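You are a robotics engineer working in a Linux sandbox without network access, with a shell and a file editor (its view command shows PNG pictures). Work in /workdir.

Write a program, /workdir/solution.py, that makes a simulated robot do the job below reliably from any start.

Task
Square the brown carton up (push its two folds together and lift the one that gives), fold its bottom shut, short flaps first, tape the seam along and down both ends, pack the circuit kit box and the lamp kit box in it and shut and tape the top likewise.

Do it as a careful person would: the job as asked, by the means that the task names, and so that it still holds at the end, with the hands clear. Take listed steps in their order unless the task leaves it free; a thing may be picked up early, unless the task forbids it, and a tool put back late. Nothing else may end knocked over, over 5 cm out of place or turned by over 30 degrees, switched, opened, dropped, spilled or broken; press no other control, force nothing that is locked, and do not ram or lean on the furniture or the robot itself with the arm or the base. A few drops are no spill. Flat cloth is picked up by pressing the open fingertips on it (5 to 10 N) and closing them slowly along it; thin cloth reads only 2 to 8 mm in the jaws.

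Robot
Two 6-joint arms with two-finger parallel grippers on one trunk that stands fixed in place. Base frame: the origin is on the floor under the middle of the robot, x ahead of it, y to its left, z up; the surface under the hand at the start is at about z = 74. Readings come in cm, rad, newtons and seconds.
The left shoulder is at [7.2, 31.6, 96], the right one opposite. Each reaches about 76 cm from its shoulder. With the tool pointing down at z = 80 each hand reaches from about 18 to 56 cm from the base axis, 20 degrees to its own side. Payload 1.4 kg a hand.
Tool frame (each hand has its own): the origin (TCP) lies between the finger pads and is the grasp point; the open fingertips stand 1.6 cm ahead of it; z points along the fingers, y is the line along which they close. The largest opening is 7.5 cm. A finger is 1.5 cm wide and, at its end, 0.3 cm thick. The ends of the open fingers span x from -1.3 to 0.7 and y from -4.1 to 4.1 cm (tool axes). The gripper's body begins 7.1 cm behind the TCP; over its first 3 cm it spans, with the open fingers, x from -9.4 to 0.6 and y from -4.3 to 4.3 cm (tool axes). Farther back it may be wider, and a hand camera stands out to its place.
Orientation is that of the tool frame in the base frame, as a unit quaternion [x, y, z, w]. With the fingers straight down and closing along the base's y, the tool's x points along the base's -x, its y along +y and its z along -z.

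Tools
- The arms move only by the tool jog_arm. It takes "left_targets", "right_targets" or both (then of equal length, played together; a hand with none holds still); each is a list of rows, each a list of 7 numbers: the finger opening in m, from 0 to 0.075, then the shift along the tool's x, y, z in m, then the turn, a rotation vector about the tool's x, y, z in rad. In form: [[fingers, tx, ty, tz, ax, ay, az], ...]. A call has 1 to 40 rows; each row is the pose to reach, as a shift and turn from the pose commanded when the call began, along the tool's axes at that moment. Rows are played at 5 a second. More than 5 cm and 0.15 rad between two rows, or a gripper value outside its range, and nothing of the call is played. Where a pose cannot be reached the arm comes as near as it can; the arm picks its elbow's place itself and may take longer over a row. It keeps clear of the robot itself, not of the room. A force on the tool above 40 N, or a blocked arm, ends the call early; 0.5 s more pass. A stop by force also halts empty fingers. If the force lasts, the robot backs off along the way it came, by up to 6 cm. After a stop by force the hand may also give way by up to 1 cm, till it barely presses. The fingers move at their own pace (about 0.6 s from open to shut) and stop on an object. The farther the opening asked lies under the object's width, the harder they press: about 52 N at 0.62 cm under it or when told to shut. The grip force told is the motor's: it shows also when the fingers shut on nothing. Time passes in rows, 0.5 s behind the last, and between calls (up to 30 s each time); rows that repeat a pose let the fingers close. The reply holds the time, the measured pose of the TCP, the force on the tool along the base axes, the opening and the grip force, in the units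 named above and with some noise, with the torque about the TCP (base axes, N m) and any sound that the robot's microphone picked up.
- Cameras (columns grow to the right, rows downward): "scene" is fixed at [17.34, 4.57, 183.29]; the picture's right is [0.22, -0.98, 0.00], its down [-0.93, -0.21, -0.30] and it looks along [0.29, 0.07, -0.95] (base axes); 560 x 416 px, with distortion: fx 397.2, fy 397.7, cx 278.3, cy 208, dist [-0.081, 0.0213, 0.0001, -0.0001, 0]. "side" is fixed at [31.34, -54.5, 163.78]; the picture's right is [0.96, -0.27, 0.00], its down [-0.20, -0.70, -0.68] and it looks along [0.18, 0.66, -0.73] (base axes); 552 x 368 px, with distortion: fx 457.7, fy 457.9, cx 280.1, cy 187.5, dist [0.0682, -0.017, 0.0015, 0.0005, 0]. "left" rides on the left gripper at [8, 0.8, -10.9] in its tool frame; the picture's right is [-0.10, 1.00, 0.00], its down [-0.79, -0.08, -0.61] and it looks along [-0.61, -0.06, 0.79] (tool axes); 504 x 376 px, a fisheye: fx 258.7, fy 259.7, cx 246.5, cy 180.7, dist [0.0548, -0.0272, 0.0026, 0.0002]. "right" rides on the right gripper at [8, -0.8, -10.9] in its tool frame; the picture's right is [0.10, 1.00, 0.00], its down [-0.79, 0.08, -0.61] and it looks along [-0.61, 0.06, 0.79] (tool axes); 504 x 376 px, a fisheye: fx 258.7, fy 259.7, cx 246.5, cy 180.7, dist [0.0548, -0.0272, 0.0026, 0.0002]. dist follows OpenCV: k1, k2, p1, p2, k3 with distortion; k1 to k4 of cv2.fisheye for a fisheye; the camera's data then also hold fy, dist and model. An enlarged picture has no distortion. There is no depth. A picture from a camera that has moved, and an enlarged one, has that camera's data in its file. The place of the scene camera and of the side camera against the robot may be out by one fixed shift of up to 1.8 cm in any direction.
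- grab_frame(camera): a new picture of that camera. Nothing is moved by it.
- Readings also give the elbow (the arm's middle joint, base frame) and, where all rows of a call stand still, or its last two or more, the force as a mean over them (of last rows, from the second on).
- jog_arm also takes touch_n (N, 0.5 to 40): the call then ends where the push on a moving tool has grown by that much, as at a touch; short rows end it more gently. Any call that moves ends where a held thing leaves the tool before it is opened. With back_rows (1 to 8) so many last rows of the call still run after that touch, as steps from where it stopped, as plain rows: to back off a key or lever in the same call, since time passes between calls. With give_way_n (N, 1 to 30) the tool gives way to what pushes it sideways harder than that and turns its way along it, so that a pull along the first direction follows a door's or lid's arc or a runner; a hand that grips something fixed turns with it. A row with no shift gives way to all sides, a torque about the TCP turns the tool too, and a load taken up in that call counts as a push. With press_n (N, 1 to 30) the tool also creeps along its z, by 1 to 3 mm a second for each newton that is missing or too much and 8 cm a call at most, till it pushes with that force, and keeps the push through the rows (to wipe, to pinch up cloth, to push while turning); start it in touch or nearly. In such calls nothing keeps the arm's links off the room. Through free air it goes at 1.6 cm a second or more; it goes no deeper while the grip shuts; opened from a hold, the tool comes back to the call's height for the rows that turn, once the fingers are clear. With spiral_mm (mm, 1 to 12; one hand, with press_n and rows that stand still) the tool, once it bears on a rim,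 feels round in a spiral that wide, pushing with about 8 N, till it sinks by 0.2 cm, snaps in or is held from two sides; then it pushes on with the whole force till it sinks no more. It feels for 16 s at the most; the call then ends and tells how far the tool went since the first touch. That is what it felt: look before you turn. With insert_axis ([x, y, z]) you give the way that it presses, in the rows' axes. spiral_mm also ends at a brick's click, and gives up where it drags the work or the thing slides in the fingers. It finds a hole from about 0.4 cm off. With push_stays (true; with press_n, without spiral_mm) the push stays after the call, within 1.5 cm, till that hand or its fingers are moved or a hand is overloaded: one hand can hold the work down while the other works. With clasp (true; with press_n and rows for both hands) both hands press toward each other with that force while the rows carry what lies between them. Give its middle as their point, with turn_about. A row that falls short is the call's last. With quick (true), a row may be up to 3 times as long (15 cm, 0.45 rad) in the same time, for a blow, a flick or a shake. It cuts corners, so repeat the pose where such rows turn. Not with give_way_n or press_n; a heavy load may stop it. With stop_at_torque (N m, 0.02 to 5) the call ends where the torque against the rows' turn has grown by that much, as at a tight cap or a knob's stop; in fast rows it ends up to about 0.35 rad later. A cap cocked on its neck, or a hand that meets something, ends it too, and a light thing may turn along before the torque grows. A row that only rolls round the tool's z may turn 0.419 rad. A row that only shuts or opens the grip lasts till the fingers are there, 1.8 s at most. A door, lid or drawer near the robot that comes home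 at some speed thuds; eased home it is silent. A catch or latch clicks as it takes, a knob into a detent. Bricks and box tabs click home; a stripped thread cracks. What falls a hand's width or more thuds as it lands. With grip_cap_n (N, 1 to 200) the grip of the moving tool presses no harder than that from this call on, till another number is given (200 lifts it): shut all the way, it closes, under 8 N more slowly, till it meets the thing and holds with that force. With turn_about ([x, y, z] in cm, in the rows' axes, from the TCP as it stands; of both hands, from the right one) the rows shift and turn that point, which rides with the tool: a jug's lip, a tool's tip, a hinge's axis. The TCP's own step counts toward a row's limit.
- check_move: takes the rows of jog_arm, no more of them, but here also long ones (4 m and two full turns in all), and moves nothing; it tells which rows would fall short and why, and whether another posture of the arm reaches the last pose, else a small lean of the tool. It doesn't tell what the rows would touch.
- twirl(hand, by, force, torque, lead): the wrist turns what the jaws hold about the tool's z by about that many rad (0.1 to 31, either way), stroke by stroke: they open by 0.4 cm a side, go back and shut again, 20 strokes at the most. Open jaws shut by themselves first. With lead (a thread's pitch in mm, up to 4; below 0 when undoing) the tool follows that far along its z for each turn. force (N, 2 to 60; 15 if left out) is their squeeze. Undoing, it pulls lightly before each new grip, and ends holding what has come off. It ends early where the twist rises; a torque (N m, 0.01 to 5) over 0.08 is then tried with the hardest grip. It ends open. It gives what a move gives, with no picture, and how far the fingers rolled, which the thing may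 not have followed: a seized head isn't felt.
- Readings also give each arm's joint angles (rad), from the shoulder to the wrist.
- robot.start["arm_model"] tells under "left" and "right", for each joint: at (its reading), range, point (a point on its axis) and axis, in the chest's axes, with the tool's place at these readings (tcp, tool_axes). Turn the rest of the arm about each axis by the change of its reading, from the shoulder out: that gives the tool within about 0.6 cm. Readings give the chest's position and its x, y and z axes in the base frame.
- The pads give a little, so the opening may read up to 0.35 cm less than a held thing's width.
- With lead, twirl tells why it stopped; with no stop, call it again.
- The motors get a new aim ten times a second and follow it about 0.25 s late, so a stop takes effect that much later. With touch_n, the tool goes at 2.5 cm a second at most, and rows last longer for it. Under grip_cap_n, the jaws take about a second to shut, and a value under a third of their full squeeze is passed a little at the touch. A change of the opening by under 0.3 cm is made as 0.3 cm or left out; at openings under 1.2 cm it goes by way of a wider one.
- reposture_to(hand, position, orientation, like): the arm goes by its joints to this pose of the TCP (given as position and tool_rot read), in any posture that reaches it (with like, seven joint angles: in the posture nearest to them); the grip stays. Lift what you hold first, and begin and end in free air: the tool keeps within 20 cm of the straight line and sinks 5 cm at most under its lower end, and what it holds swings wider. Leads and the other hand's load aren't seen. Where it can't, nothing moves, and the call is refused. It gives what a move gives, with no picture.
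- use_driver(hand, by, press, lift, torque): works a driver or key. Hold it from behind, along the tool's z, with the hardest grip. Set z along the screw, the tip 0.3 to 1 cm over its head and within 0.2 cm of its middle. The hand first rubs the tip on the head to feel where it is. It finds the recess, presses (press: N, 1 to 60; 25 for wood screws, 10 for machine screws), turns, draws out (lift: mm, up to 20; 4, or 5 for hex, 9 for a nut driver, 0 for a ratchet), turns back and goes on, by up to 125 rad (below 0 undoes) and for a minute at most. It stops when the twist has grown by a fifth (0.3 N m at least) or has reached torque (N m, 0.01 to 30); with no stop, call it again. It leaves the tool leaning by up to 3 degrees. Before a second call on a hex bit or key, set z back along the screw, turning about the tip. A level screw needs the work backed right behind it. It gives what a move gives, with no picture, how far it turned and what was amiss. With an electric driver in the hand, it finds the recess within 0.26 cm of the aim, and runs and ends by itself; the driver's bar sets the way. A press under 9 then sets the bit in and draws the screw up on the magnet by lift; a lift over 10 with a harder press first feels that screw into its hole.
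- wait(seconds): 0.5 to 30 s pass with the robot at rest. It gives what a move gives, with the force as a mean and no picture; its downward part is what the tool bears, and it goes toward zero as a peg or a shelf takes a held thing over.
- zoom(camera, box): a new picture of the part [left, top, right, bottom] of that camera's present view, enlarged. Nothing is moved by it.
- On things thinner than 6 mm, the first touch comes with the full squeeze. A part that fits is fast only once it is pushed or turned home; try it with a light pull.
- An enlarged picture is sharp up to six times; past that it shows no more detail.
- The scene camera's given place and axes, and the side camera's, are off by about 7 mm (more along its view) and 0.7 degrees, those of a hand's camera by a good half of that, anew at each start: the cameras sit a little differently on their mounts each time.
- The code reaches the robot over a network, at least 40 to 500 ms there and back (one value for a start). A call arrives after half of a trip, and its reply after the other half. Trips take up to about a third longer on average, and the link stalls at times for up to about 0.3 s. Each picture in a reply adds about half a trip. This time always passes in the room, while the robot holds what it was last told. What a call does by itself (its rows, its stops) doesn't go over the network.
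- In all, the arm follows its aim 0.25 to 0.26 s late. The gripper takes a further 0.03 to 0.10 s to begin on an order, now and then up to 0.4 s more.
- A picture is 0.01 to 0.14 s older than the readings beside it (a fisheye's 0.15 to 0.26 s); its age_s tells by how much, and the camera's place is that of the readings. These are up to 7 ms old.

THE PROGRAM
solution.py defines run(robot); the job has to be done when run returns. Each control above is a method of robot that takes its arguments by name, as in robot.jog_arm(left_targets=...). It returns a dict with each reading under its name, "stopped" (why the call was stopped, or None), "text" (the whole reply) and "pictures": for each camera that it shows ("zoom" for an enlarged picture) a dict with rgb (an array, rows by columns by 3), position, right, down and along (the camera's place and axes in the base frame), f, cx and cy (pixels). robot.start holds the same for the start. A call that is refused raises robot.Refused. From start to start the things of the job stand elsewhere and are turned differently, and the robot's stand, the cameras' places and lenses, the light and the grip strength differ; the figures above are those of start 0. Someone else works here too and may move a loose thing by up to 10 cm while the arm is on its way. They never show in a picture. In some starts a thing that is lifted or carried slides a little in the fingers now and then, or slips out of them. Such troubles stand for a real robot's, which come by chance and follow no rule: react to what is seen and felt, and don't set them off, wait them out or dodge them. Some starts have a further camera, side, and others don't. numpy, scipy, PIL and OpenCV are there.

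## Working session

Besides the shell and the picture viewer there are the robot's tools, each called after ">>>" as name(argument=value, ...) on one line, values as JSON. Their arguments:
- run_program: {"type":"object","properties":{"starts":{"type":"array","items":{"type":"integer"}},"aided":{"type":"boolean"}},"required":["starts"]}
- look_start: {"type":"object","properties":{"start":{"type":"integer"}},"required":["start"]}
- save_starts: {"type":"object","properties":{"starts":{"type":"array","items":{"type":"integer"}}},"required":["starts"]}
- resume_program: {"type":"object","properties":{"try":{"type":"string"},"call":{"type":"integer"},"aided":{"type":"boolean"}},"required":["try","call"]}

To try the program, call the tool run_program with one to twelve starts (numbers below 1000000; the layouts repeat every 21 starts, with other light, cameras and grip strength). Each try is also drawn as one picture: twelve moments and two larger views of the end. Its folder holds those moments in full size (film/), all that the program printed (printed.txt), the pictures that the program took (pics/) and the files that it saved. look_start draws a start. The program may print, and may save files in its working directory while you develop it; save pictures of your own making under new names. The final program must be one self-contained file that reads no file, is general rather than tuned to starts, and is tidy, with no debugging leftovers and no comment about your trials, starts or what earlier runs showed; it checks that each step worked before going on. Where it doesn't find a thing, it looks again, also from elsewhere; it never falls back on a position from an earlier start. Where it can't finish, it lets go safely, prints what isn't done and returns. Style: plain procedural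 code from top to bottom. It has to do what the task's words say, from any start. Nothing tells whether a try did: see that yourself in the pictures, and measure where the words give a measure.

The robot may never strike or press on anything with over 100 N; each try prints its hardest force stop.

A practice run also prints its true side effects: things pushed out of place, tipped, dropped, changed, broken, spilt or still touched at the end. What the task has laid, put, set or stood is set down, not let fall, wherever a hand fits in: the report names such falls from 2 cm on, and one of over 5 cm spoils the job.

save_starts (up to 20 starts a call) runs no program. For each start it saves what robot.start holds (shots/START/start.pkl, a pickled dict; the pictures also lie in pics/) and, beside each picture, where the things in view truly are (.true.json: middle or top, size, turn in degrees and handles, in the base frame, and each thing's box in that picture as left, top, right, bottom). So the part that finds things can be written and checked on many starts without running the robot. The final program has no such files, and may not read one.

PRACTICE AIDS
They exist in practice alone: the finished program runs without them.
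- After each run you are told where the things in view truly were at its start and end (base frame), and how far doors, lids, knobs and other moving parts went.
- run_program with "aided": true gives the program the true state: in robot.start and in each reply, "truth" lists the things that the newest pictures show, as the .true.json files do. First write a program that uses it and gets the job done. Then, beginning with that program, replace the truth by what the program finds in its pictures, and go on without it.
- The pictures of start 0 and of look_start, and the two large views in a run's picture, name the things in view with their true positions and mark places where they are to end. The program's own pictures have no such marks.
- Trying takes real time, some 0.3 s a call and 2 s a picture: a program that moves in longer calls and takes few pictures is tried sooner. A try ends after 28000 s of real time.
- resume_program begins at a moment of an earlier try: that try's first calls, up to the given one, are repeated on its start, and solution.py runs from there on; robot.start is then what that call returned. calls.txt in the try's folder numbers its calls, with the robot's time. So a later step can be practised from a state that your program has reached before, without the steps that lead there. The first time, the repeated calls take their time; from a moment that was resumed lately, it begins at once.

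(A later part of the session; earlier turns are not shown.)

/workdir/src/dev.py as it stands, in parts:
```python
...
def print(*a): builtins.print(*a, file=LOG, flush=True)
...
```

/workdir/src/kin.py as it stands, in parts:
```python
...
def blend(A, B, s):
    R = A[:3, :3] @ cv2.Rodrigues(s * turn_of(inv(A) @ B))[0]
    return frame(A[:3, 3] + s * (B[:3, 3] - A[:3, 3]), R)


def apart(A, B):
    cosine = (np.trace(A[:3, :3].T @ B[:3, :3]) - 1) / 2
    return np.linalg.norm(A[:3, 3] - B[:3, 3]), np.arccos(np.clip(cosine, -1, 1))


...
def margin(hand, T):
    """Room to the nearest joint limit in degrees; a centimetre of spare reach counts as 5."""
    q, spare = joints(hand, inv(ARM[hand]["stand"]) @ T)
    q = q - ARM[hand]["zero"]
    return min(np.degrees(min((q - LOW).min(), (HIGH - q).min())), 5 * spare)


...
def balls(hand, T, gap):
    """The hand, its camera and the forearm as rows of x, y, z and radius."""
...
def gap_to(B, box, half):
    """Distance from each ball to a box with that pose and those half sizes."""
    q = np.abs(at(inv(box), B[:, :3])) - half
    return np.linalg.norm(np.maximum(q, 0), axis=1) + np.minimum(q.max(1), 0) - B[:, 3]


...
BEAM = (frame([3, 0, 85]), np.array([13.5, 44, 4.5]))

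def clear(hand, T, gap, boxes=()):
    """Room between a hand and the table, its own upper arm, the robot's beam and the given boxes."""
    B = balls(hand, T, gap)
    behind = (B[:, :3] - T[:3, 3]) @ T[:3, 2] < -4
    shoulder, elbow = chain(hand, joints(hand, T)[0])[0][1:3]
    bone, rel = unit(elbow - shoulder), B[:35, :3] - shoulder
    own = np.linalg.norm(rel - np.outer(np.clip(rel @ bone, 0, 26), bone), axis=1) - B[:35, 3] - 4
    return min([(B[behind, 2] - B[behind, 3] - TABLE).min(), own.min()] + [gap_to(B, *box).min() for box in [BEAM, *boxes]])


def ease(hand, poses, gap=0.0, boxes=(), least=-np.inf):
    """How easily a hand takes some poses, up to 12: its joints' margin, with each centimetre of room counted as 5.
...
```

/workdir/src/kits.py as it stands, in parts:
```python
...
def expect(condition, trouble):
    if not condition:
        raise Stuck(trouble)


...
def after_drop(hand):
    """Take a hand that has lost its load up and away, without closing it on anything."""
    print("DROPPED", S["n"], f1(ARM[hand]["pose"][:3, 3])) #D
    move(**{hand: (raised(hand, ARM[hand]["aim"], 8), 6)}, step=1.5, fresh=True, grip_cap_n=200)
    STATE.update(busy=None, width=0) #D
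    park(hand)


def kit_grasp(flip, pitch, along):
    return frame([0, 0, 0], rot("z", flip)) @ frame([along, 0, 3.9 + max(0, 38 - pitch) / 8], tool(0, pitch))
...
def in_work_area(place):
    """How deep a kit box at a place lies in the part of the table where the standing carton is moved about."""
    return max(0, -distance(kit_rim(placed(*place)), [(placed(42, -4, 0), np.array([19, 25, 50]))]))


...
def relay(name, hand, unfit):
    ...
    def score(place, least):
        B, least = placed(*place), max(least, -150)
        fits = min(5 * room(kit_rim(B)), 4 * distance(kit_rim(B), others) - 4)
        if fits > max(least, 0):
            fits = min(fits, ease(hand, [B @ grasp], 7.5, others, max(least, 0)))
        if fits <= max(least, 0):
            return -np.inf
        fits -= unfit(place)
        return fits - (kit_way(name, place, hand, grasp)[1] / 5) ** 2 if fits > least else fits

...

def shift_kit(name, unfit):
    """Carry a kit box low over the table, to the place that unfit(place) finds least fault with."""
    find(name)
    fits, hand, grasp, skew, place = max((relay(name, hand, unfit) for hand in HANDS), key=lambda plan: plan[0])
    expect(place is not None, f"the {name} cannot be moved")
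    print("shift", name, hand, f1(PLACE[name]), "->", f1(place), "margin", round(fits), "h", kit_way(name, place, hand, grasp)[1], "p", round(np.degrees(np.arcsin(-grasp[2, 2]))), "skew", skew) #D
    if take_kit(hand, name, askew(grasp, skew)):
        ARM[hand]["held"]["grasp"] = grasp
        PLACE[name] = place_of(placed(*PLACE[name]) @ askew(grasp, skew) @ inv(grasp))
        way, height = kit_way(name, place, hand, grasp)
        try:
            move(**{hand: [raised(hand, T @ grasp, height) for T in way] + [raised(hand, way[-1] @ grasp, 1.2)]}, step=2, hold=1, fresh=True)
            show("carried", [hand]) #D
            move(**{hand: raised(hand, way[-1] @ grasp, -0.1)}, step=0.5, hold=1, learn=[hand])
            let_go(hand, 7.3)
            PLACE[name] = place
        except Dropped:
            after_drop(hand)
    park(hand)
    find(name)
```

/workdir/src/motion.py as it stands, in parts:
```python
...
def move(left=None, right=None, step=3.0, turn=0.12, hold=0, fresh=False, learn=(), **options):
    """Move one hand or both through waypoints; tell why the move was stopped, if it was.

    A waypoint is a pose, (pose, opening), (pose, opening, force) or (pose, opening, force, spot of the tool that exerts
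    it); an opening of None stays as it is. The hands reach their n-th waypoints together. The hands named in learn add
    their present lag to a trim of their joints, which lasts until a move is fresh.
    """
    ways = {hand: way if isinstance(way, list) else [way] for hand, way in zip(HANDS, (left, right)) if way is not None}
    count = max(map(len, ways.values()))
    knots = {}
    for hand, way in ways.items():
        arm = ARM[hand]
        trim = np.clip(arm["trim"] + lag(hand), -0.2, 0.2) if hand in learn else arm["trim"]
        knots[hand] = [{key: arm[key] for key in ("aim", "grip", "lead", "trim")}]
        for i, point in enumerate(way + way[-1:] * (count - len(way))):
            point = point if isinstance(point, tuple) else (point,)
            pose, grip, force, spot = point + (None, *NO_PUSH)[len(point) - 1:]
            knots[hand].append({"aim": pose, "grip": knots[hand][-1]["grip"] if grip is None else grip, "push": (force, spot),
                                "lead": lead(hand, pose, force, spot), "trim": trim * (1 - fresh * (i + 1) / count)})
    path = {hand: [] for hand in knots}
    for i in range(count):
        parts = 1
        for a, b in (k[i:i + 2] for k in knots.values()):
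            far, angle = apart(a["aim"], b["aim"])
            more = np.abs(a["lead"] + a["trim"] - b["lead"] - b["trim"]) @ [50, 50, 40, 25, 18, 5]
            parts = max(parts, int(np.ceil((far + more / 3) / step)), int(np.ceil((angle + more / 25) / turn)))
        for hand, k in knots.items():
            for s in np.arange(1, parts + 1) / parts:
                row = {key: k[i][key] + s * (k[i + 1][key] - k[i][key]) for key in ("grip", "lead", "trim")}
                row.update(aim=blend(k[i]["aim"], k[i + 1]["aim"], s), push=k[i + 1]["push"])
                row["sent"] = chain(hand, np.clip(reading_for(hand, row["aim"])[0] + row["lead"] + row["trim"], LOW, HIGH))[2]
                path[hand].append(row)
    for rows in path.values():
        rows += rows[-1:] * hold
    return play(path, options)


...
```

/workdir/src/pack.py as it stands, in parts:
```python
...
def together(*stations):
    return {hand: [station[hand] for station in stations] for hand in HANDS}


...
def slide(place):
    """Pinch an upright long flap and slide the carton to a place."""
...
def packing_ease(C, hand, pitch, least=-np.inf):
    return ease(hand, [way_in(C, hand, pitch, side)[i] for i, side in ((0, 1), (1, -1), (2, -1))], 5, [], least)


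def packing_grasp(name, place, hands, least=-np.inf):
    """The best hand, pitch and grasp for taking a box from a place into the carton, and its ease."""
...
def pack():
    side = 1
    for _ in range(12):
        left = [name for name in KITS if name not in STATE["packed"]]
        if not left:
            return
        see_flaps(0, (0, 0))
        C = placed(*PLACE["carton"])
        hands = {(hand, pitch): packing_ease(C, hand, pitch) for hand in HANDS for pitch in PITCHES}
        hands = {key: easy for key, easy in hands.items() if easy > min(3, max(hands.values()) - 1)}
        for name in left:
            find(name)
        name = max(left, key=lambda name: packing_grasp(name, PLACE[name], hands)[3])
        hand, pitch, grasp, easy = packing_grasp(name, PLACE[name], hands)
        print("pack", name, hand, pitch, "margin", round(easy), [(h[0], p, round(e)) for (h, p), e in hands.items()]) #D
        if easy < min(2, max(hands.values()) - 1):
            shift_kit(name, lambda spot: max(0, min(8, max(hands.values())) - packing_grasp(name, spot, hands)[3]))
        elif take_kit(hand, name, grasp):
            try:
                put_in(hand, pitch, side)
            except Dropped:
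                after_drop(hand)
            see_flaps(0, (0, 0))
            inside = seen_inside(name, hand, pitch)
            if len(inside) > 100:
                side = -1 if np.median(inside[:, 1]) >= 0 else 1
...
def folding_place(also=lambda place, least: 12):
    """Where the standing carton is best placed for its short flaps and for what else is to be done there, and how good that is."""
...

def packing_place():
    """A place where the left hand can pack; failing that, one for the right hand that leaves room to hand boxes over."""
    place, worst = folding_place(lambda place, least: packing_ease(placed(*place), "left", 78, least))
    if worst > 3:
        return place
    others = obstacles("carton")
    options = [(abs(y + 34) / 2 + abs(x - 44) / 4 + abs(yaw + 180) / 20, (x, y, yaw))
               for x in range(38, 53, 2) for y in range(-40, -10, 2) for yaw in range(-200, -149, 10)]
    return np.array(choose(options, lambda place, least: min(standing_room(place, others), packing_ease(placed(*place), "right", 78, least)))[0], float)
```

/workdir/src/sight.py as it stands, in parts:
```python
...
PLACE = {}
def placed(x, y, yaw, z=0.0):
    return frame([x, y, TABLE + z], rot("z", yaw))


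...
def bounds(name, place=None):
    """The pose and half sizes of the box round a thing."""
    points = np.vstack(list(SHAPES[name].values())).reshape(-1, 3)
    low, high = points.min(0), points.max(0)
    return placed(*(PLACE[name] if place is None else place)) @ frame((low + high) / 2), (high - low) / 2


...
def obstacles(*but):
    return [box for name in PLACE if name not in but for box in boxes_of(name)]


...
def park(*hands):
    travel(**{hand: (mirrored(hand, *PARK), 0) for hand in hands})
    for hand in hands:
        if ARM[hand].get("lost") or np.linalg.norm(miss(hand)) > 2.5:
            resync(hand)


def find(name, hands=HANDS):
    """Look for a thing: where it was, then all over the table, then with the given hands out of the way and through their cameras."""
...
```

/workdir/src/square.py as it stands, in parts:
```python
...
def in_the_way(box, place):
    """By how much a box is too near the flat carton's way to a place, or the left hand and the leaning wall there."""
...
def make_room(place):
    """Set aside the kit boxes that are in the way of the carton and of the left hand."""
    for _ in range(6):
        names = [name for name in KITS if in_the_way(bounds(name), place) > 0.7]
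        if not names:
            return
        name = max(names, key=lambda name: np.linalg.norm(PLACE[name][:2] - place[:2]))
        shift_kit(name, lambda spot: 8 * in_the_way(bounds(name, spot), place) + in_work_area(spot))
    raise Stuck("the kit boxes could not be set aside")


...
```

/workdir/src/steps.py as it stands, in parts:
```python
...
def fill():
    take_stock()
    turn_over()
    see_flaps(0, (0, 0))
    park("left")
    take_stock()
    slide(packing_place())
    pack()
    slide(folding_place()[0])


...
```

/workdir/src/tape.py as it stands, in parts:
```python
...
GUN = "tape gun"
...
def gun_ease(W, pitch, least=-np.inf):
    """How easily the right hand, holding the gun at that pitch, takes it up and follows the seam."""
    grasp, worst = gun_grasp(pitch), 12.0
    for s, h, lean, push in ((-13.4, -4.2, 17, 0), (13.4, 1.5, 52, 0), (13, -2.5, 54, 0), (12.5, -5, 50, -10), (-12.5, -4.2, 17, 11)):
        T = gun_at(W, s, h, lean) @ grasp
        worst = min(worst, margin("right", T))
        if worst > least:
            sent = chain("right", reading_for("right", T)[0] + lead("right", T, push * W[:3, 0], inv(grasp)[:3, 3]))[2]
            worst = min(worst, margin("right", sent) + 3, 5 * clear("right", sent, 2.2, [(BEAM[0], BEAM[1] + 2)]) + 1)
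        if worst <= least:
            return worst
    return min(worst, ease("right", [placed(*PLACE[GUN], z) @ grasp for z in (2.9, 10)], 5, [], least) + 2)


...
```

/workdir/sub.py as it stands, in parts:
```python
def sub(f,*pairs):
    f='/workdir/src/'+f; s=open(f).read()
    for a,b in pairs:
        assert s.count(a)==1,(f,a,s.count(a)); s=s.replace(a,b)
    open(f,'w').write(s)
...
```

```bash
cd /workdir && cat sub.py && cat > /tmp/e.py <<'E'
exec(open('/workdir/sub.py').read())
sub('tape.py',('''    return min(worst, ease("right", [placed(*PLACE[GUN], z) @ grasp for z in (2.9, 10)], 5, [], least) + 2)''',
'''    taking = [placed(*PLACE[GUN], z) @ grasp for z in (2.9, 6, 10)]
    return min(worst, *(min(margin("right", T) + 2, 5 * clear("right", T, 5) + 2, 6 * from_beam("right", T) - 2) for T in taking))'''))
sub('kin.py',('''def clear(hand, T, gap, boxes=()):''','''def from_beam(hand, T):
    return gap_to(balls(hand, T, 5), *BEAM).min()


def clear(hand, T, gap, boxes=()):'''))
sub('motion.py',('''        for a, b in (k[i:i + 2] for k in knots.values()):
            far, angle = apart(a["aim"], b["aim"])
''','''        for hand, k in knots.items():
            a, b = k[i:i + 2]
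            far, angle = apart(a["aim"], b["aim"])
'''),('''            parts = max(parts, int(np.ceil((far + more / 3) / step)), int(np.ceil((angle + more / 25) / turn)))
''','''            near = min(from_beam(hand, blend(a["aim"], b["aim"], s)) for s in (0, 0.5, 1)) < 1.2
            parts = max(parts, int(np.ceil(max((far + more / 3) / step, (angle + more / 25) / turn, near * (far + 15 * angle) / 0.5))))
'''),('''    it); an opening of None stays as it is. The hands reach their n-th waypoints together. The hands named in learn add
    their present lag to a trim of their joints, which lasts until a move is fresh.
''','''    it); an opening of None stays as it is. The hands reach their n-th waypoints together, slowly where one comes close
    to the robot's beam. The hands named in learn add their present lag to a trim of their joints, which lasts until a
    move is fresh.
'''))
sub('kits.py',('''        fits -= unfit(place)''','''        fits -= unfit(name, place)'''),
('''def shift_kit(name, unfit):
    """Carry a kit box low over the table, to the place that unfit(place) finds least fault with."""''',
'''def shift_kit(name, unfit, least=-np.inf):
    """Carry a kit box low over the table, to the place that unfit(name, place) finds least fault with; tell whether there
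    was a way that is good enough to try."""'''),
('''    expect(place is not None, f"the {name} cannot be moved")
''','''    if fits <= least:
        print("no shift", name, round(max(fits, -999))) #D
        return False
'''),('''    park(hand)
    find(name)
''','''    park(hand)
    find(name)
    return True
'''))
sub('square.py',('''        shift_kit(name, lambda spot: 8 * in_the_way(bounds(name, spot), place) + in_work_area(spot))
''','''        if not shift_kit(name, lambda name, spot: 8 * in_the_way(bounds(name, spot), place) + in_work_area(spot)):
            break
'''))
sub('pack.py',('''    side = 1
    for _ in range(12):
''','''    side, tried = 1, 0
    slide(packing_place(tried))
    for _ in range(14):
'''),('''        name = max(left, key=lambda name: packing_grasp(name, PLACE[name], hands)[3])
''','''        left.sort(key=lambda name: -packing_grasp(name, PLACE[name], hands)[3])
        name, enough = left[0], min(8, max(hands.values()))
'''),('''        if easy < min(2, max(hands.values()) - 1):
            shift_kit(name, lambda spot: max(0, min(8, max(hands.values())) - packing_grasp(name, spot, hands)[3]))
''','''        if easy < min(2, enough - 1):
            if not any(shift_kit(name, lambda name, spot: max(0, enough - packing_grasp(name, spot, hands)[3]), 5 - 5 * tried) for name in left):
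                tried += 1
                slide(packing_place(tried))
'''),('''def packing_place():
    """A place where the left hand can pack; failing that, one for the right hand that leaves room to hand boxes over."""
    place, worst = folding_place(lambda place, least: packing_ease(placed(*place), "left", 78, least))
    if worst > 3:
        return place
    others = obstacles("carton")
    options = [(abs(y + 34) / 2 + abs(x - 44) / 4 + abs(yaw + 180) / 20, (x, y, yaw))
''','''def packing_place(tried):
    """At first a place where the left hand can pack; failing that, places for the right hand that leave room to fetch
    boxes now on the left and now on the right."""
    if not tried:
        place, worst = folding_place(lambda place, least: packing_ease(placed(*place), "left", 78, least))
        if worst > 3:
            return place
    others = obstacles("carton")
    options = [(abs(y + (34, 12)[tried % 2]) / 2 + abs(x - 44) / 4 + abs(yaw + 180) / 20, (x, y, yaw))
'''))
sub('steps.py',('''    slide(packing_place())
''',''))
E
python3 /tmp/e.py && NODRY=1 ./mk.sh none.py && time W=1200 ./all.sh > /tmp/all.txt; grep -oE "^== [0-9]+|(no )?shift [^|]*|T [^|]*|g [0-9]+ m[-0-9]+|ok [0-9]+|Stopped[^|]*|Error[^|]*" /tmp/all.txt | tr '\n' '|' | sed 's/==/\n==/g' | sed -E 's/ [-0-9]+,[-0-9]+,[-0-9]+ ->//g; s/ skew 0//g' | cut -c1-420
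```

```text
def sub(f,*pairs):
    f='/workdir/src/'+f; s=open(f).read()
    for a,b in pairs:
        assert s.count(a)==1,(f,a,s.count(a)); s=s.replace(a,b)
    open(f,'w').write(s)
def swap(f,start,end,text):
    f='/workdir/src/'+f; s=open(f).read(); a=s.index(start); b=s.index(end,a+1) if end else len(s)
    open(f,'w').write(s[:a]+text+s[b:])

== 0|T 44,-9,-176,66 m8 |g 57 m10|shift circuit left 57,24,-6 m18 h 2 p 55 |T 43,-10,-168,48 m6 |g 51 m4|ok 276|
== 1|shift circuit left 39,33,185 m15 h 8 p 85 |T 41,-14,-180,60 m12 |g 63 m9|T 41,-7,-164,48 m6 |g 51 m4|ok 274|
== 2|T 41,-11,-176,60 m11 |g 60 m9|T 41,-7,-164,48 m6 |g 51 m4|ok 264|
== 3|shift lamp left 51,39,166 m17 h 2 p 85 |shift circuit left 48,51,1 m15 h 8 p 85 |T 41,-11,-176,60 m11 |g 60 m9|T 41,-7,-164,48 m6 |g 51 m4|ok 276|
== 4|shift circuit left 39,27,-210 m18 h 2 p 85 |T 40,-11,-176,60 m12 |g 63 m9|T 41,-7,-164,48 m6 |g 51 m4|ok 273|
== 5|shift circuit left 42,30,25 m18 h 2 p 85 |T 40,-11,-176,60 m12 |g 63 m9|shift lamp left 57,36,136 m18 h 2 p 55 |T 41,-7,-164,48 m6 |g 51 m4|ok 283|
== 6|T 44,-9,-176,66 m8 |g 57 m10|T 44,-9,-168,48 m6 |g 63 m6|ok 264|
== 7|shift circuit left 63,27,-3 m16 h 2 p 35 |T 45,-15,-184,54 m10 |g 54 m11|shift circuit left 57,27,-3 m18 h 2 p 55 |T 44,-9,-168,48 m6 |g 63 m6|ok 277|
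== 8|shift circuit left 36,48,56 m6 h 8 p 85 |T 40,-4,-168,66 m8 |g 54 m10|T 41,-7,-164,48 m6 |g 51 m4|ok 280|
== 9|shift lamp left 39,45,-130 m18 h 2 p 85 |shift circuit right 66,-6,251 m16 h 2 p 35 skew 20 |T 40,-11,-176,60 m12 |g 63 m9|shift circuit right 51,-21,216 m16 h 2 p 35 |T 41,-7,-164,48 m6 |g 51 m4|ok 302|
== 10|shift circuit left 63,27,177 m17 h 2 p 55 |T 44,-16,-184,54 m10 |g 57 m9|shift circuit left 57,27,176 m18 h 2 p 55 |T 44,-9,-168,48 m6 |g 63 m6|ok 276|
== 11|shift circuit left 36,48,81 m18 h 2 p 85 |T 39,-9,-172,60 m12 |g 63 m9|T 41,-7,-164,48 m6 |g 51 m4|ok 277|
== 12|shift circuit left 60,36,56 m16 h 2 p 35 |T 39,-9,-172,60 m12 |g 63 m9|shift circuit left 57,36,56 m18 h 2 p 55 |T 41,-7,-164,48 m6 |g 51 m4|ok 284|
== 13|shift circuit left 39,42,70 m15 h 8 p 85 |T 41,-14,-180,60 m12 |g 63 m9|T 41,-7,-164,48 m6 |g 51 m4|ok 268|
== 15|shift circuit left 60,36,31 m17 h 2 p 70 |T 44,-12,-180,54 m9 |g 54 m11|shift circuit left 57,36,31 m18 h 2 p 55 |T 44,-12,-172,48 m6 |g 66 m4|ok 277|
== 14|shift circuit left 66,12,-66 m7 h 2 p 45 |T 43,-16,-184,72 m9 |g 66 m8|shift circuit left 51,-6,-88 m18 h 2 p 45 |shift lamp left 51,-3,-166 m16 h 2 p 35 |T 46,-12,-176,72 m5 |T 46,-12,-176,72 m5 |g 72 m5|ok 310|
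== 17|shift circuit left 45,30,-50 m18 h 2 p 85 |T 45,-15,-184,60 m10 |g 54 m11|shift lamp left 57,30,155 m18 h 2 p 55 |T 44,-9,-168,48 m6 |g 63 m6|ok 276|
== 16|shift circuit right 69,-18,60 m16 h 2 p 35 skew 20 |T 47,-18,-188,54 m6 |g 57 m10|shift lamp left 54,-9,165 m16 h 2 p 35 skew 20 |shift circuit right 57,-33,21 m16 h 2 p 35 |T 47,-18,-180,48 m6 |g 60 m7|ok 308|
== 18|T 39,-5,-168,54 m10 |g 60 m9|T 40,-5,-160,48 m6 |g 51 m4|ok 267|
== 19|shift circuit left 60,36,-18 m15 h 8 p 70 |T 41,-14,-180,60 m12 |g 63 m9|shift circuit left 57,36,-18 m18 h 2 p 55 |T 41,-7,-164,48 m6 |g 51 m4|ok 285|
== 20|shift circuit left 60,33,3 m18 h 2 p 70 |T 44,-9,-176,66 m8 |g 57 m10|shift circuit left 57,33,3 m18 h 2 p 70 |T 43,-10,-168,48 m6 |g 51 m4|ok 285|
real	3m21.853s
user	6m28.721s
sys	0m2.361s
```

```bash
cd /workdir && sed -n '1,45p' src/square.py; sed -n '/^def drag/,$p' src/square.py; grep -vE "^  |confirm" runs/097_start18/log.txt | sed -n '3,62p' | cut -c1-200
```

```text
# ---------------------------------------------------------------- squaring up

OUTER_PAD = np.array([0.6, -3.75, 1.6])
SIGN = {"left": -1, "right": 1}


def on_sheet(C, hand, spot, height, press=0.0):
    """Shut fingertips on a spot of the flat carton, the hand on its side so that they do not slip."""
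    point = at(C, [*spot[:2], height])
    heading = np.degrees(np.arctan2(*(point - BASE[hand])[1::-1]))
    return tip(point, tool(heading + spot[2], 48, 90 * SIGN[hand])), 0, -press * UP


def backstop(C, x, height, push=0.0, press=0.0):
    """The left fingertips by the left fold."""
    return C @ tip([x, -2, height], tool(35, 48, -90), (-0.9, 0, 1.6)), 0, C[:3, :3] @ [push, 0, -press]


def cage(C, x, height, tilt, push=0.0, press=0.0):
    """The open right hand with one pad by the right fold and the other fingertip over the back wall."""
    return C @ tip([x, -2, height], rot("y", tilt) @ tool(90, 65), OUTER_PAD), 7.5, C[:3, :3] @ [-push, 0, -press], OUTER_PAD


def opened(C, angle, push=0.0, press=0.0):
    a = np.radians(angle)
    return cage(C, 3.2 + 15 * np.cos(a) + 0.3 * np.sin(a), 15 * np.sin(a) - 0.8, 15, push, press)


def backstop_poses(C):
    return [backstop(C, x, h)[0] for x, h in ((-18, 0.4), (-21, 1.5), (-26, 9))]


def in_the_way(box, place):
    """By how much a box is too near the flat carton's way to a place, or the left hand and the leaning wall there."""
    now, C = placed(*PLACE["carton"]), placed(*place)
    free = min(clear("left", T, 0, [box]) for T in backstop_poses(C))
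    if sum(apart(now, C)) > 0.01:
        free = min([free] + [distance(rim(blend(now, C, s) @ frame(3 * UP), 18.4, 12.7), [box]) for s in (0.25, 0.5, 0.75, 1)])
    return max(0, 1.5 - min(free, distance(rim(C @ frame([-21, 0, 3]), 4, 12.7), [box])))


def squaring_place():
    """Where the flat carton is best squared up: where it lies, unless a place nearby is much better."""
def drag(place):
    """Slide the flat carton to a place under the fingertips, unless something has been moved meanwhile; tell whether it was done."""
    A, B, others = placed(*PLACE["carton"]), placed(*place), obstacles("carton")
    way, easy = [blend(A, B, s) for s in (0, 0.5, 1)], {}
    for hand in HANDS:
        for spot in itertools.product((-14, -8, 0, 8, 14), (-9, -3, 3, 9), (0, -20, 20)):
            easy[hand, spot] = ease(hand, [on_sheet(T, hand, spot, 0.8)[0] for T in way], 0, others, 0)

    def score(spots, least):
        worst = min(easy[key] for key in zip(HANDS, spots))
        for T in way:
            if worst > least:
                worst = min(worst, 5 * hand_gap(*(on_sheet(T, *key, 0.8)[0] for key in zip(HANDS, spots))) - 18)
        return worst

    pairs = itertools.product(*([spot for h, spot in easy if h == hand] for hand in HANDS))
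    spots, worst = choose([(60 / np.hypot(a[0] - b[0], a[1] - b[1]) + abs(a[2] + 1j * b[2]) / 20 + np.hypot(a[0] + b[0], a[1] + b[1]) / 20, (a, b))
                           for a, b in pairs if b[0] - a[0] > 7], score)
    print("drag", spots, "margin", round(worst)) #D

    def both(T, *how):
        return {hand: on_sheet(T, hand, spot, *how) for hand, spot in zip(HANDS, spots)}

    travel(**{hand: point[:2] for hand, point in both(A, 5).items()})
    if not unmoved():
        return False
    move(**both(A, 1.5), step=1, hold=1)
    move(**both(A, 0.8, 10), step=0.5, hold=2, learn=HANDS)
    for s in np.linspace(0, 1, 3 + int(np.dot(apart(A, B), [1, 15]) / 5))[1:]:
        move(**both(blend(A, B, s), 0.8, 10), step=1, hold=1, learn=HANDS)
    settle(*HANDS, rounds=2)
    move(**both(B, 6), step=1, fresh=True)
    PLACE["carton"] = place
    park(*HANDS)
    return True


def open_up(C, height):
    """Push the folds together and lift the right one; tell whether they came nearer to each other."""
    def span():
        return np.linalg.norm(at(ARM["left"]["pose"], [-0.9, 0, 1.6]) - at(ARM["right"]["pose"], OUTER_PAD))

    def tell(tag): print(S["n"], tag, 'L', f1(at(inv(C)@ARM['left']['pose'],[-.9,0,1.6]),2), 'R', f1(at(inv(C)@ARM['right']['pose'],OUTER_PAD),2), 'd', round(span(),2), 'F', f1(ARM['left']['force']@C[:3,:3],0), f1(ARM['right']['force']@C[:3,:3],0)) #D
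    move(left=backstop(C, -19.5, 0.7), right=cage(C, 19.5, 1.2, 10), step=1, hold=1)
    move(left=backstop(C, -19.1, 0.35), right=cage(C, 18.8, height, 10), step=0.5, hold=1, learn=HANDS)
    settle(*HANDS, within=0.08)
    tell("near") #D
    move(left=[backstop(C, -19, 0.2, 0, 7), backstop(C, -18.4, 0.2, 8, 7)], right=[cage(C, 18.8, height, 10), cage(C, 18.4, height, 10, 6)], step=0.3, hold=2)
    tell("touch") #D
    low, push = max(0.2, at(inv(C) @ ARM["left"]["pose"], [-0.9, 0, 1.6])[2] + 0.1), 13
    while push < 25 and (span() > 33 or DRY) and np.linalg.norm(ARM["left"]["force"]) < 32:
        push += 4
        move(left=backstop(C, -18.4, low, push, 7), right=cage(C, 18.4, height, 10, push), step=0.4, hold=2)
    tell("squeeze"); snap() #D
    flat = span()
    for x, up, press in ((18.1, 3.5, 2), (16.4, 8, 4)):
        if span() > 32 or DRY:
            move(left=backstop(C, -18.4, low, push, 6), right=cage(C, x, up, 10, push, press), step=0.4, hold=2)
            tell("lift"); snap() #D
    if 32 < span() < flat - 0.7 or DRY:
        return True
    if span() > 32:
        move(left=backstop(C, -18.4, low, 17, 6), right=cage(C, 18.4, 1.5, 10, 17), step=0.5, hold=1)
    move(left=[backstop(C, -19, 2.5), backstop(C, -21, 6)], right=[cage(C, 19.5, 3, 10), cage(C, 20, 7, 10)], step=1, fresh=True)
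    return False


def lean_over(C, start, seconds):
    """Press the walls on beyond upright and keep them there a while, so that they spring back to square."""
    def tell(tag): print(S["n"], tag, 'L', f1(at(inv(C)@ARM['left']['pose'],[-.9,0,1.6]),2), 'R', f1(at(inv(C)@ARM['right']['pose'],OUTER_PAD),2), 'F', f1(ARM['left']['force']@C[:3,:3],0), f1(ARM['right']['force']@C[:3,:3],0)) #D
    for angle, push in ((45, 13), (62, 8), (78, 5)):
        if angle > start + 8:
            move(left=backstop(C, -18.4, 0.35, push), right=[opened(C, a, push, 3) for a in (angle - 8, angle)], step=0.8, hold=1)
            tell(angle); snap() #D
    move(left=backstop(C, -18.4, 0.35, 4), right=opened(C, 88, 4, 23), step=0.6, hold=1)
    tell(88); snap() #D
    away = backstop(C, -26, 9)[0]
    move(left=[backstop(C, -21, 1.5), away] + swing("left", away, aside("left", raised("left", away, 9), 25), 3), fresh=True)
    tell("left"); snap() #D
    for angle, rows in ((112, 2), (135, int(5 * seconds))):
        move(right=[opened(C, a, 4, 14 if a > 105 else 20) for a in (angle - 11, angle)], step=0.8, hold=rows)
        tell(angle); snap() #D
    move(right=[frame(0.04 * (135 - a) * UP) @ opened(C, a)[0] for a in (125, 110, 95, 85)], step=0.6, fresh=True)
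    move(right=shifted("right", 5 * UP + 3 * C[:3, 0]))
    snap("end") #D


def take_hold(C, angle):
    """Bring both hands to the half-opened carton."""
    travel(left=backstop(C, -21, 3)[:2], right=(frame(4 * UP + 2 * C[:3, 0]) @ opened(C, angle)[0], 7.5))
    move(left=backstop(C, -19.5, 0.7), right=frame(UP + C[:3, 0]) @ opened(C, angle)[0], step=1, hold=1, learn=HANDS)
    move(left=backstop(C, -18.6, 0.35), right=opened(C, angle), step=0.5, hold=1, learn=HANDS)


def tube(angle):
    """The opened carton lying on its front wall, with its end walls at an angle to it."""
    lean = 15.2 * np.array([np.cos(np.radians(angle)), 0, np.sin(np.radians(angle))])
    corners = np.array([[-11.1, 0, 0.1], [11.1, 0, 0.1], [11.1, 0, 0.1] + lean, [-11.1, 0, 0.1] + lean])
    depth = np.array([0, 12.6, 0])
    return {"card": np.array([[p - depth, q - depth, q + depth, p + depth] for p, q in zip(corners, np.roll(corners, 1, axis=0))])}


def wall_angle():
    """Look at the carton that lies on its front wall, and tell how far it is open; 0 if it lies flat."""
    if DRY: S["opens"] = S.get("opens", 0) + 1; PLACE["carton"], SHAPES["carton"] = PLACE["carton"], tube(88); return [60, 88][S["opens"] > 1 or not os.environ.get("TWICE")] #D
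    for slid in (0, -6, -12, -18, 6):
        C = placed(*PLACE["carton"], 7) @ frame([slid, 0, 0])
        picture = look("scene", C[:3, 3], 30)
        fits = [fit([picture], lambda v: moved(tube(v[3]), v[:3]), [*place_of(C), angle], [3, 3, 10, 15]) for angle in (90, 65, 40, 20)]
        values, doubt, share = max(fits, key=lambda f: f[2] * (f[1][:2].max() < 1.2))
        print("tube", f1(values), f1(doubt, 2), round(share, 2)) #D
        if share > 0.6 and values[3] > 12:
            PLACE["carton"], SHAPES["carton"] = values[:3], tube(values[3])
            return values[3]
    return 0


LYING = frame([-7.45, 0, 7.65])
FLAP_PINCH = frame([4, -9.5, 7.65], tool(135, 0, -90))
FIRST_PINCH = frame([4, -9.5, 7.65], rot("x", -20) @ tool(135, 0, -90))
UPENDED = frame(12.55 * UP, rot("x", -90))


def stand_up():
    """Take the lying carton by its uppermost bottom flap and stand it bottom up."""
    take_stock()
    STATE["top"] = 17.8
    place, _ = folding_place(lambda place, least: ease("right", [placed(*place) @ UPENDED @ FLAP_PINCH @ frame([0, 0, back]) for back in (0, -5)], 3, [], least))
    C = placed(*PLACE["carton"], 7.65)
    P = C @ FIRST_PINCH
    back = frame(0.8 * UP - 6 * C[:3, 1]) @ P
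    travel(right=(back, 4))
    move(right=P, step=1.5, hold=1, learn=HANDS)
    show("at flap", "r") #D
    move(right=[(frame(2 * UP) @ P, 1.5), (frame(6 * UP) @ P, 0)], step=0.8, hold=2)
    show("pinch", "r"); snap() #D
    expect(0.12 < ARM["right"]["gap"] < 0.8 or DRY, "the flap was not caught")
    A, B = ARM["right"]["aim"] @ inv(FLAP_PINCH), placed(*place) @ UPENDED
    move(right=[frame((4 * np.sin(np.pi * s) ** 0.5 + 1.5 * s) * UP) @ blend(A, B, s) @ FLAP_PINCH for s in np.linspace(0.05, 0.999, 12)], hold=1, fresh=True)
    settle("right", rounds=2)
    show("turned", "r"); snap() #D
    move(right=B @ FLAP_PINCH, step=0.5, hold=1)
    move(right=(B @ FLAP_PINCH, 3), hold=2)
    move(right=B @ FLAP_PINCH @ frame([0, 0, -9]))
    PLACE["carton"] = np.array(place, float)
    set_carton(17.8, 0, 0, 0)
==== [39] square the carton up
square at 43.5,10.2,-124.5 -> 42.0,0.0,-121.0 margin 8
drag ((-8, -9, 0), (8, 9, 0)) margin 12
64 near L -19.02,-1.86,0.47 R 19.13,-1.95,0.89 d 38.16 F 2,-5,5 -1,-0,0
65 touch L -18.33,-1.96,0.34 R 19.08,-2.07,0.89 d 37.41 F -15,-1,16 14,0,2
68 squeeze L -17.72,-2.07,0.33 R 18.70,-1.94,1.11 d 36.42 F -23,-6,14 24,1,-3
[68]  c 40.9,-0.6,74.7 y-121 t0 wall 2 2 b(lrfb) 0 -0 0 0 t(lrfb) 0 -0 0 0
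69 lift L -17.70,-2.02,0.35 R 18.62,-1.97,3.44 d 36.45 F -23,-4,12 22,1,-5
[69]  c 40.9,-0.6,75.8 y-122 t4 wall 2 2 b(lrfb) 0 -0 0 0 t(lrfb) 0 -0 0 0
[70] STOP stopped in row 15 (right hand): the arm was blocked (hand on something outside); the commanded pose is now the measured one
resync left 0.0,0.0,0.0
resync right 0.0,0.0,0.0
72 lift L -18.39,-1.61,0.61 R 19.05,-2.45,7.62 d 38.1 F -2,3,-0 -1,1,-1
[72]  c 40.6,-1.0,74.7 y-122 t0 wall 2 2 b(lrfb) 0 0 0 0 t(lrfb) 0 -0 0 1
square at 40.1,-1.9,-120.8 -> 42.0,0.0,-121.0 margin 8
drag ((-14, -3, 0), (14, 3, 0)) margin 12
99 near L -19.04,-1.92,0.44 R 19.16,-1.96,0.62 d 38.2 F 0,-3,6 2,0,2
100 touch L -18.52,-2.02,0.23 R 18.96,-1.92,0.74 d 37.48 F -16,-2,16 11,1,2
103 squeeze L -17.86,-2.15,0.26 R 18.59,-1.78,0.78 d 36.45 F -26,-3,13 23,2,0
[103]  c 41.7,-0.5,74.7 y-120 t0 wall 2 2 b(lrfb) 0 0 0 0 t(lrfb) 0 0 0 0
104 lift L -17.78,-2.10,0.28 R 18.55,-1.92,3.34 d 36.46 F -26,-1,14 24,2,-5
[104]  c 41.6,-0.5,75.9 y-120 t4 wall 2 2 b(lrfb) 0 0 0 0 t(lrfb) 0 0 0 0
[105] STOP stopped in row 15 (right hand): the arm was blocked (hand on something outside); the commanded pose is now the measured one
resync left 0.0,0.0,0.0
resync right 0.0,0.0,0.0
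107 lift L -18.53,-1.59,0.56 R 18.99,-2.08,7.69 d 38.19 F -0,-1,2 0,1,-0
[107]  c 41.7,-0.5,78.2 y-120 t11 wall 2 2 b(lrfb) 0 0 0 0 t(lrfb) 0 0 0 0
square at 40.7,-2.3,-118.2 -> 42.0,0.0,-121.0 margin 8
drag ((-14, -3, 0), (14, 3, 0)) margin 12
134 near L -19.09,-1.94,0.26 R 19.06,-1.99,1.07 d 38.15 F -2,-1,-1 -3,1,-2
135 touch L -18.32,-1.92,0.15 R 19.21,-2.04,1.20 d 37.54 F -15,1,6 12,0,-1
138 squeeze L -17.68,-1.96,0.14 R 18.89,-1.85,1.35 d 36.59 F -23,-5,7 20,1,2
[138]  c 41.0,-0.4,74.7 y-122 t0 wall 3 3 b(lrfb) 0 0 0 0 t(lrfb) 0 0 0 0
139 lift L -17.65,-1.86,0.21 R 18.64,-1.94,3.51 d 36.43 F -21,-4,7 21,1,-3
[139]  c 41.1,-0.3,75.8 y-122 t0 wall 11 11 b(lrfb) 0 0 0 0 t(lrfb) 0 0 0 0
140 lift L -17.63,-1.85,0.21 R 16.97,-1.84,8.07 d 35.48 F -22,-4,6 21,1,3
[140]  c 41.5,0.3,78.2 y-122 t0 wall 30 30 b(lrfb) 0 0 0 0 t(lrfb) 0 0 0 0
141 45 L -18.04,-1.80,0.25 R 15.94,-1.88,9.76 F -14,-2,0 18,0,6
[141]  c 41.9,0.8,79.0 y-122 t0 wall 38 38 b(lrfb) 0 0 0 0 t(lrfb) 0 0 0 0
142 62 L -18.45,-1.75,0.18 R 12.07,-1.74,12.94 F -7,-3,0 17,-3,15
[142]  c 43.1,2.5,80.8 y-122 t0 wall 58 58 b(lrfb) 0 0 0 0 t(lrfb) 0 0 0 0
143 78 L -18.58,-1.81,0.15 R 3.76,-1.62,15.19 F -9,3,-1 3,-1,9
[143]  c 45.5,6.2,81.9 y-122 t0 wall 93 93 b(lrfb) 0 0 0 0 t(lrfb) 0 0 0 0
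144 88 L -17.79,-2.41,0.29 R 1.34,-2.03,14.45 F -1,-3,-1 4,1,13
[144]  c 45.6,7.2,81.8 y-120 t1 wall 108 108 b(lrfb) 0 0 0 0 t(lrfb) 0 0 0 0
145 left L -44.20,-14.43,17.39 R 0.98,-2.48,14.30 F -10,3,0 -2,0,10
[145]  c 45.6,7.2,81.5 y-120 t0 wall 109 109 b(lrfb) 0 0 0 0 t(lrfb) 0 0 0 0
146 112 L -44.19,-14.42,17.43 R -3.30,-2.74,12.58 F -0,-0,-2 9,-0,-0
[146]  c 46.6,8.9,80.4 y-120 t0 wall 126 126 b(lrfb) 0 0 0 0 t(lrfb) 0 0 0 0
147 135 L -44.18,-14.43,17.50 R -8.24,-2.27,10.57 F -1,0,-1 8,-1,20
[147]  c 49.1,12.0,79.7 y-121 t0 wall 135 135 b(lrfb) 0 0 0 0 t(lrfb) 0 0 0 0
[149] end c 45.8,7.1,81.8 y-121 t0 wall 91 91 b(lrfb) 0 0 0 0 t(lrfb) 0 0 0 0
tube 46.1,7.5,-121.8,89.4 0.11,0.15,0.58,0.77 0.98
==== [151] stand it bottom up
fold at 43.0,6.0,-95.0 margin 12.0
[154] at flap R 36.2,8.7,89.2 e0.3,-0.4,-0.1/1 F0,4,-1 g4.0 
[155] pinch R 36.2,8.8,95.3 e0.2,-0.2,0.0/1 F1,-0,-4 g0.3 
[155]  c 43.7,8.5,84.9 y-122 t17 wall - 90 b(lrfb) 0 - - -2 t(lrfb) - - - -
[157] turned R 50.2,1.4,97.9 e-0.1,0.0,0.1/0 F-6,-4,-3 g0.3 
[157]  c 43.0,5.5,88.5 y-94 t88 wall - 88 b(lrfb) 0 - - -2 t(lrfb) - - - -
```

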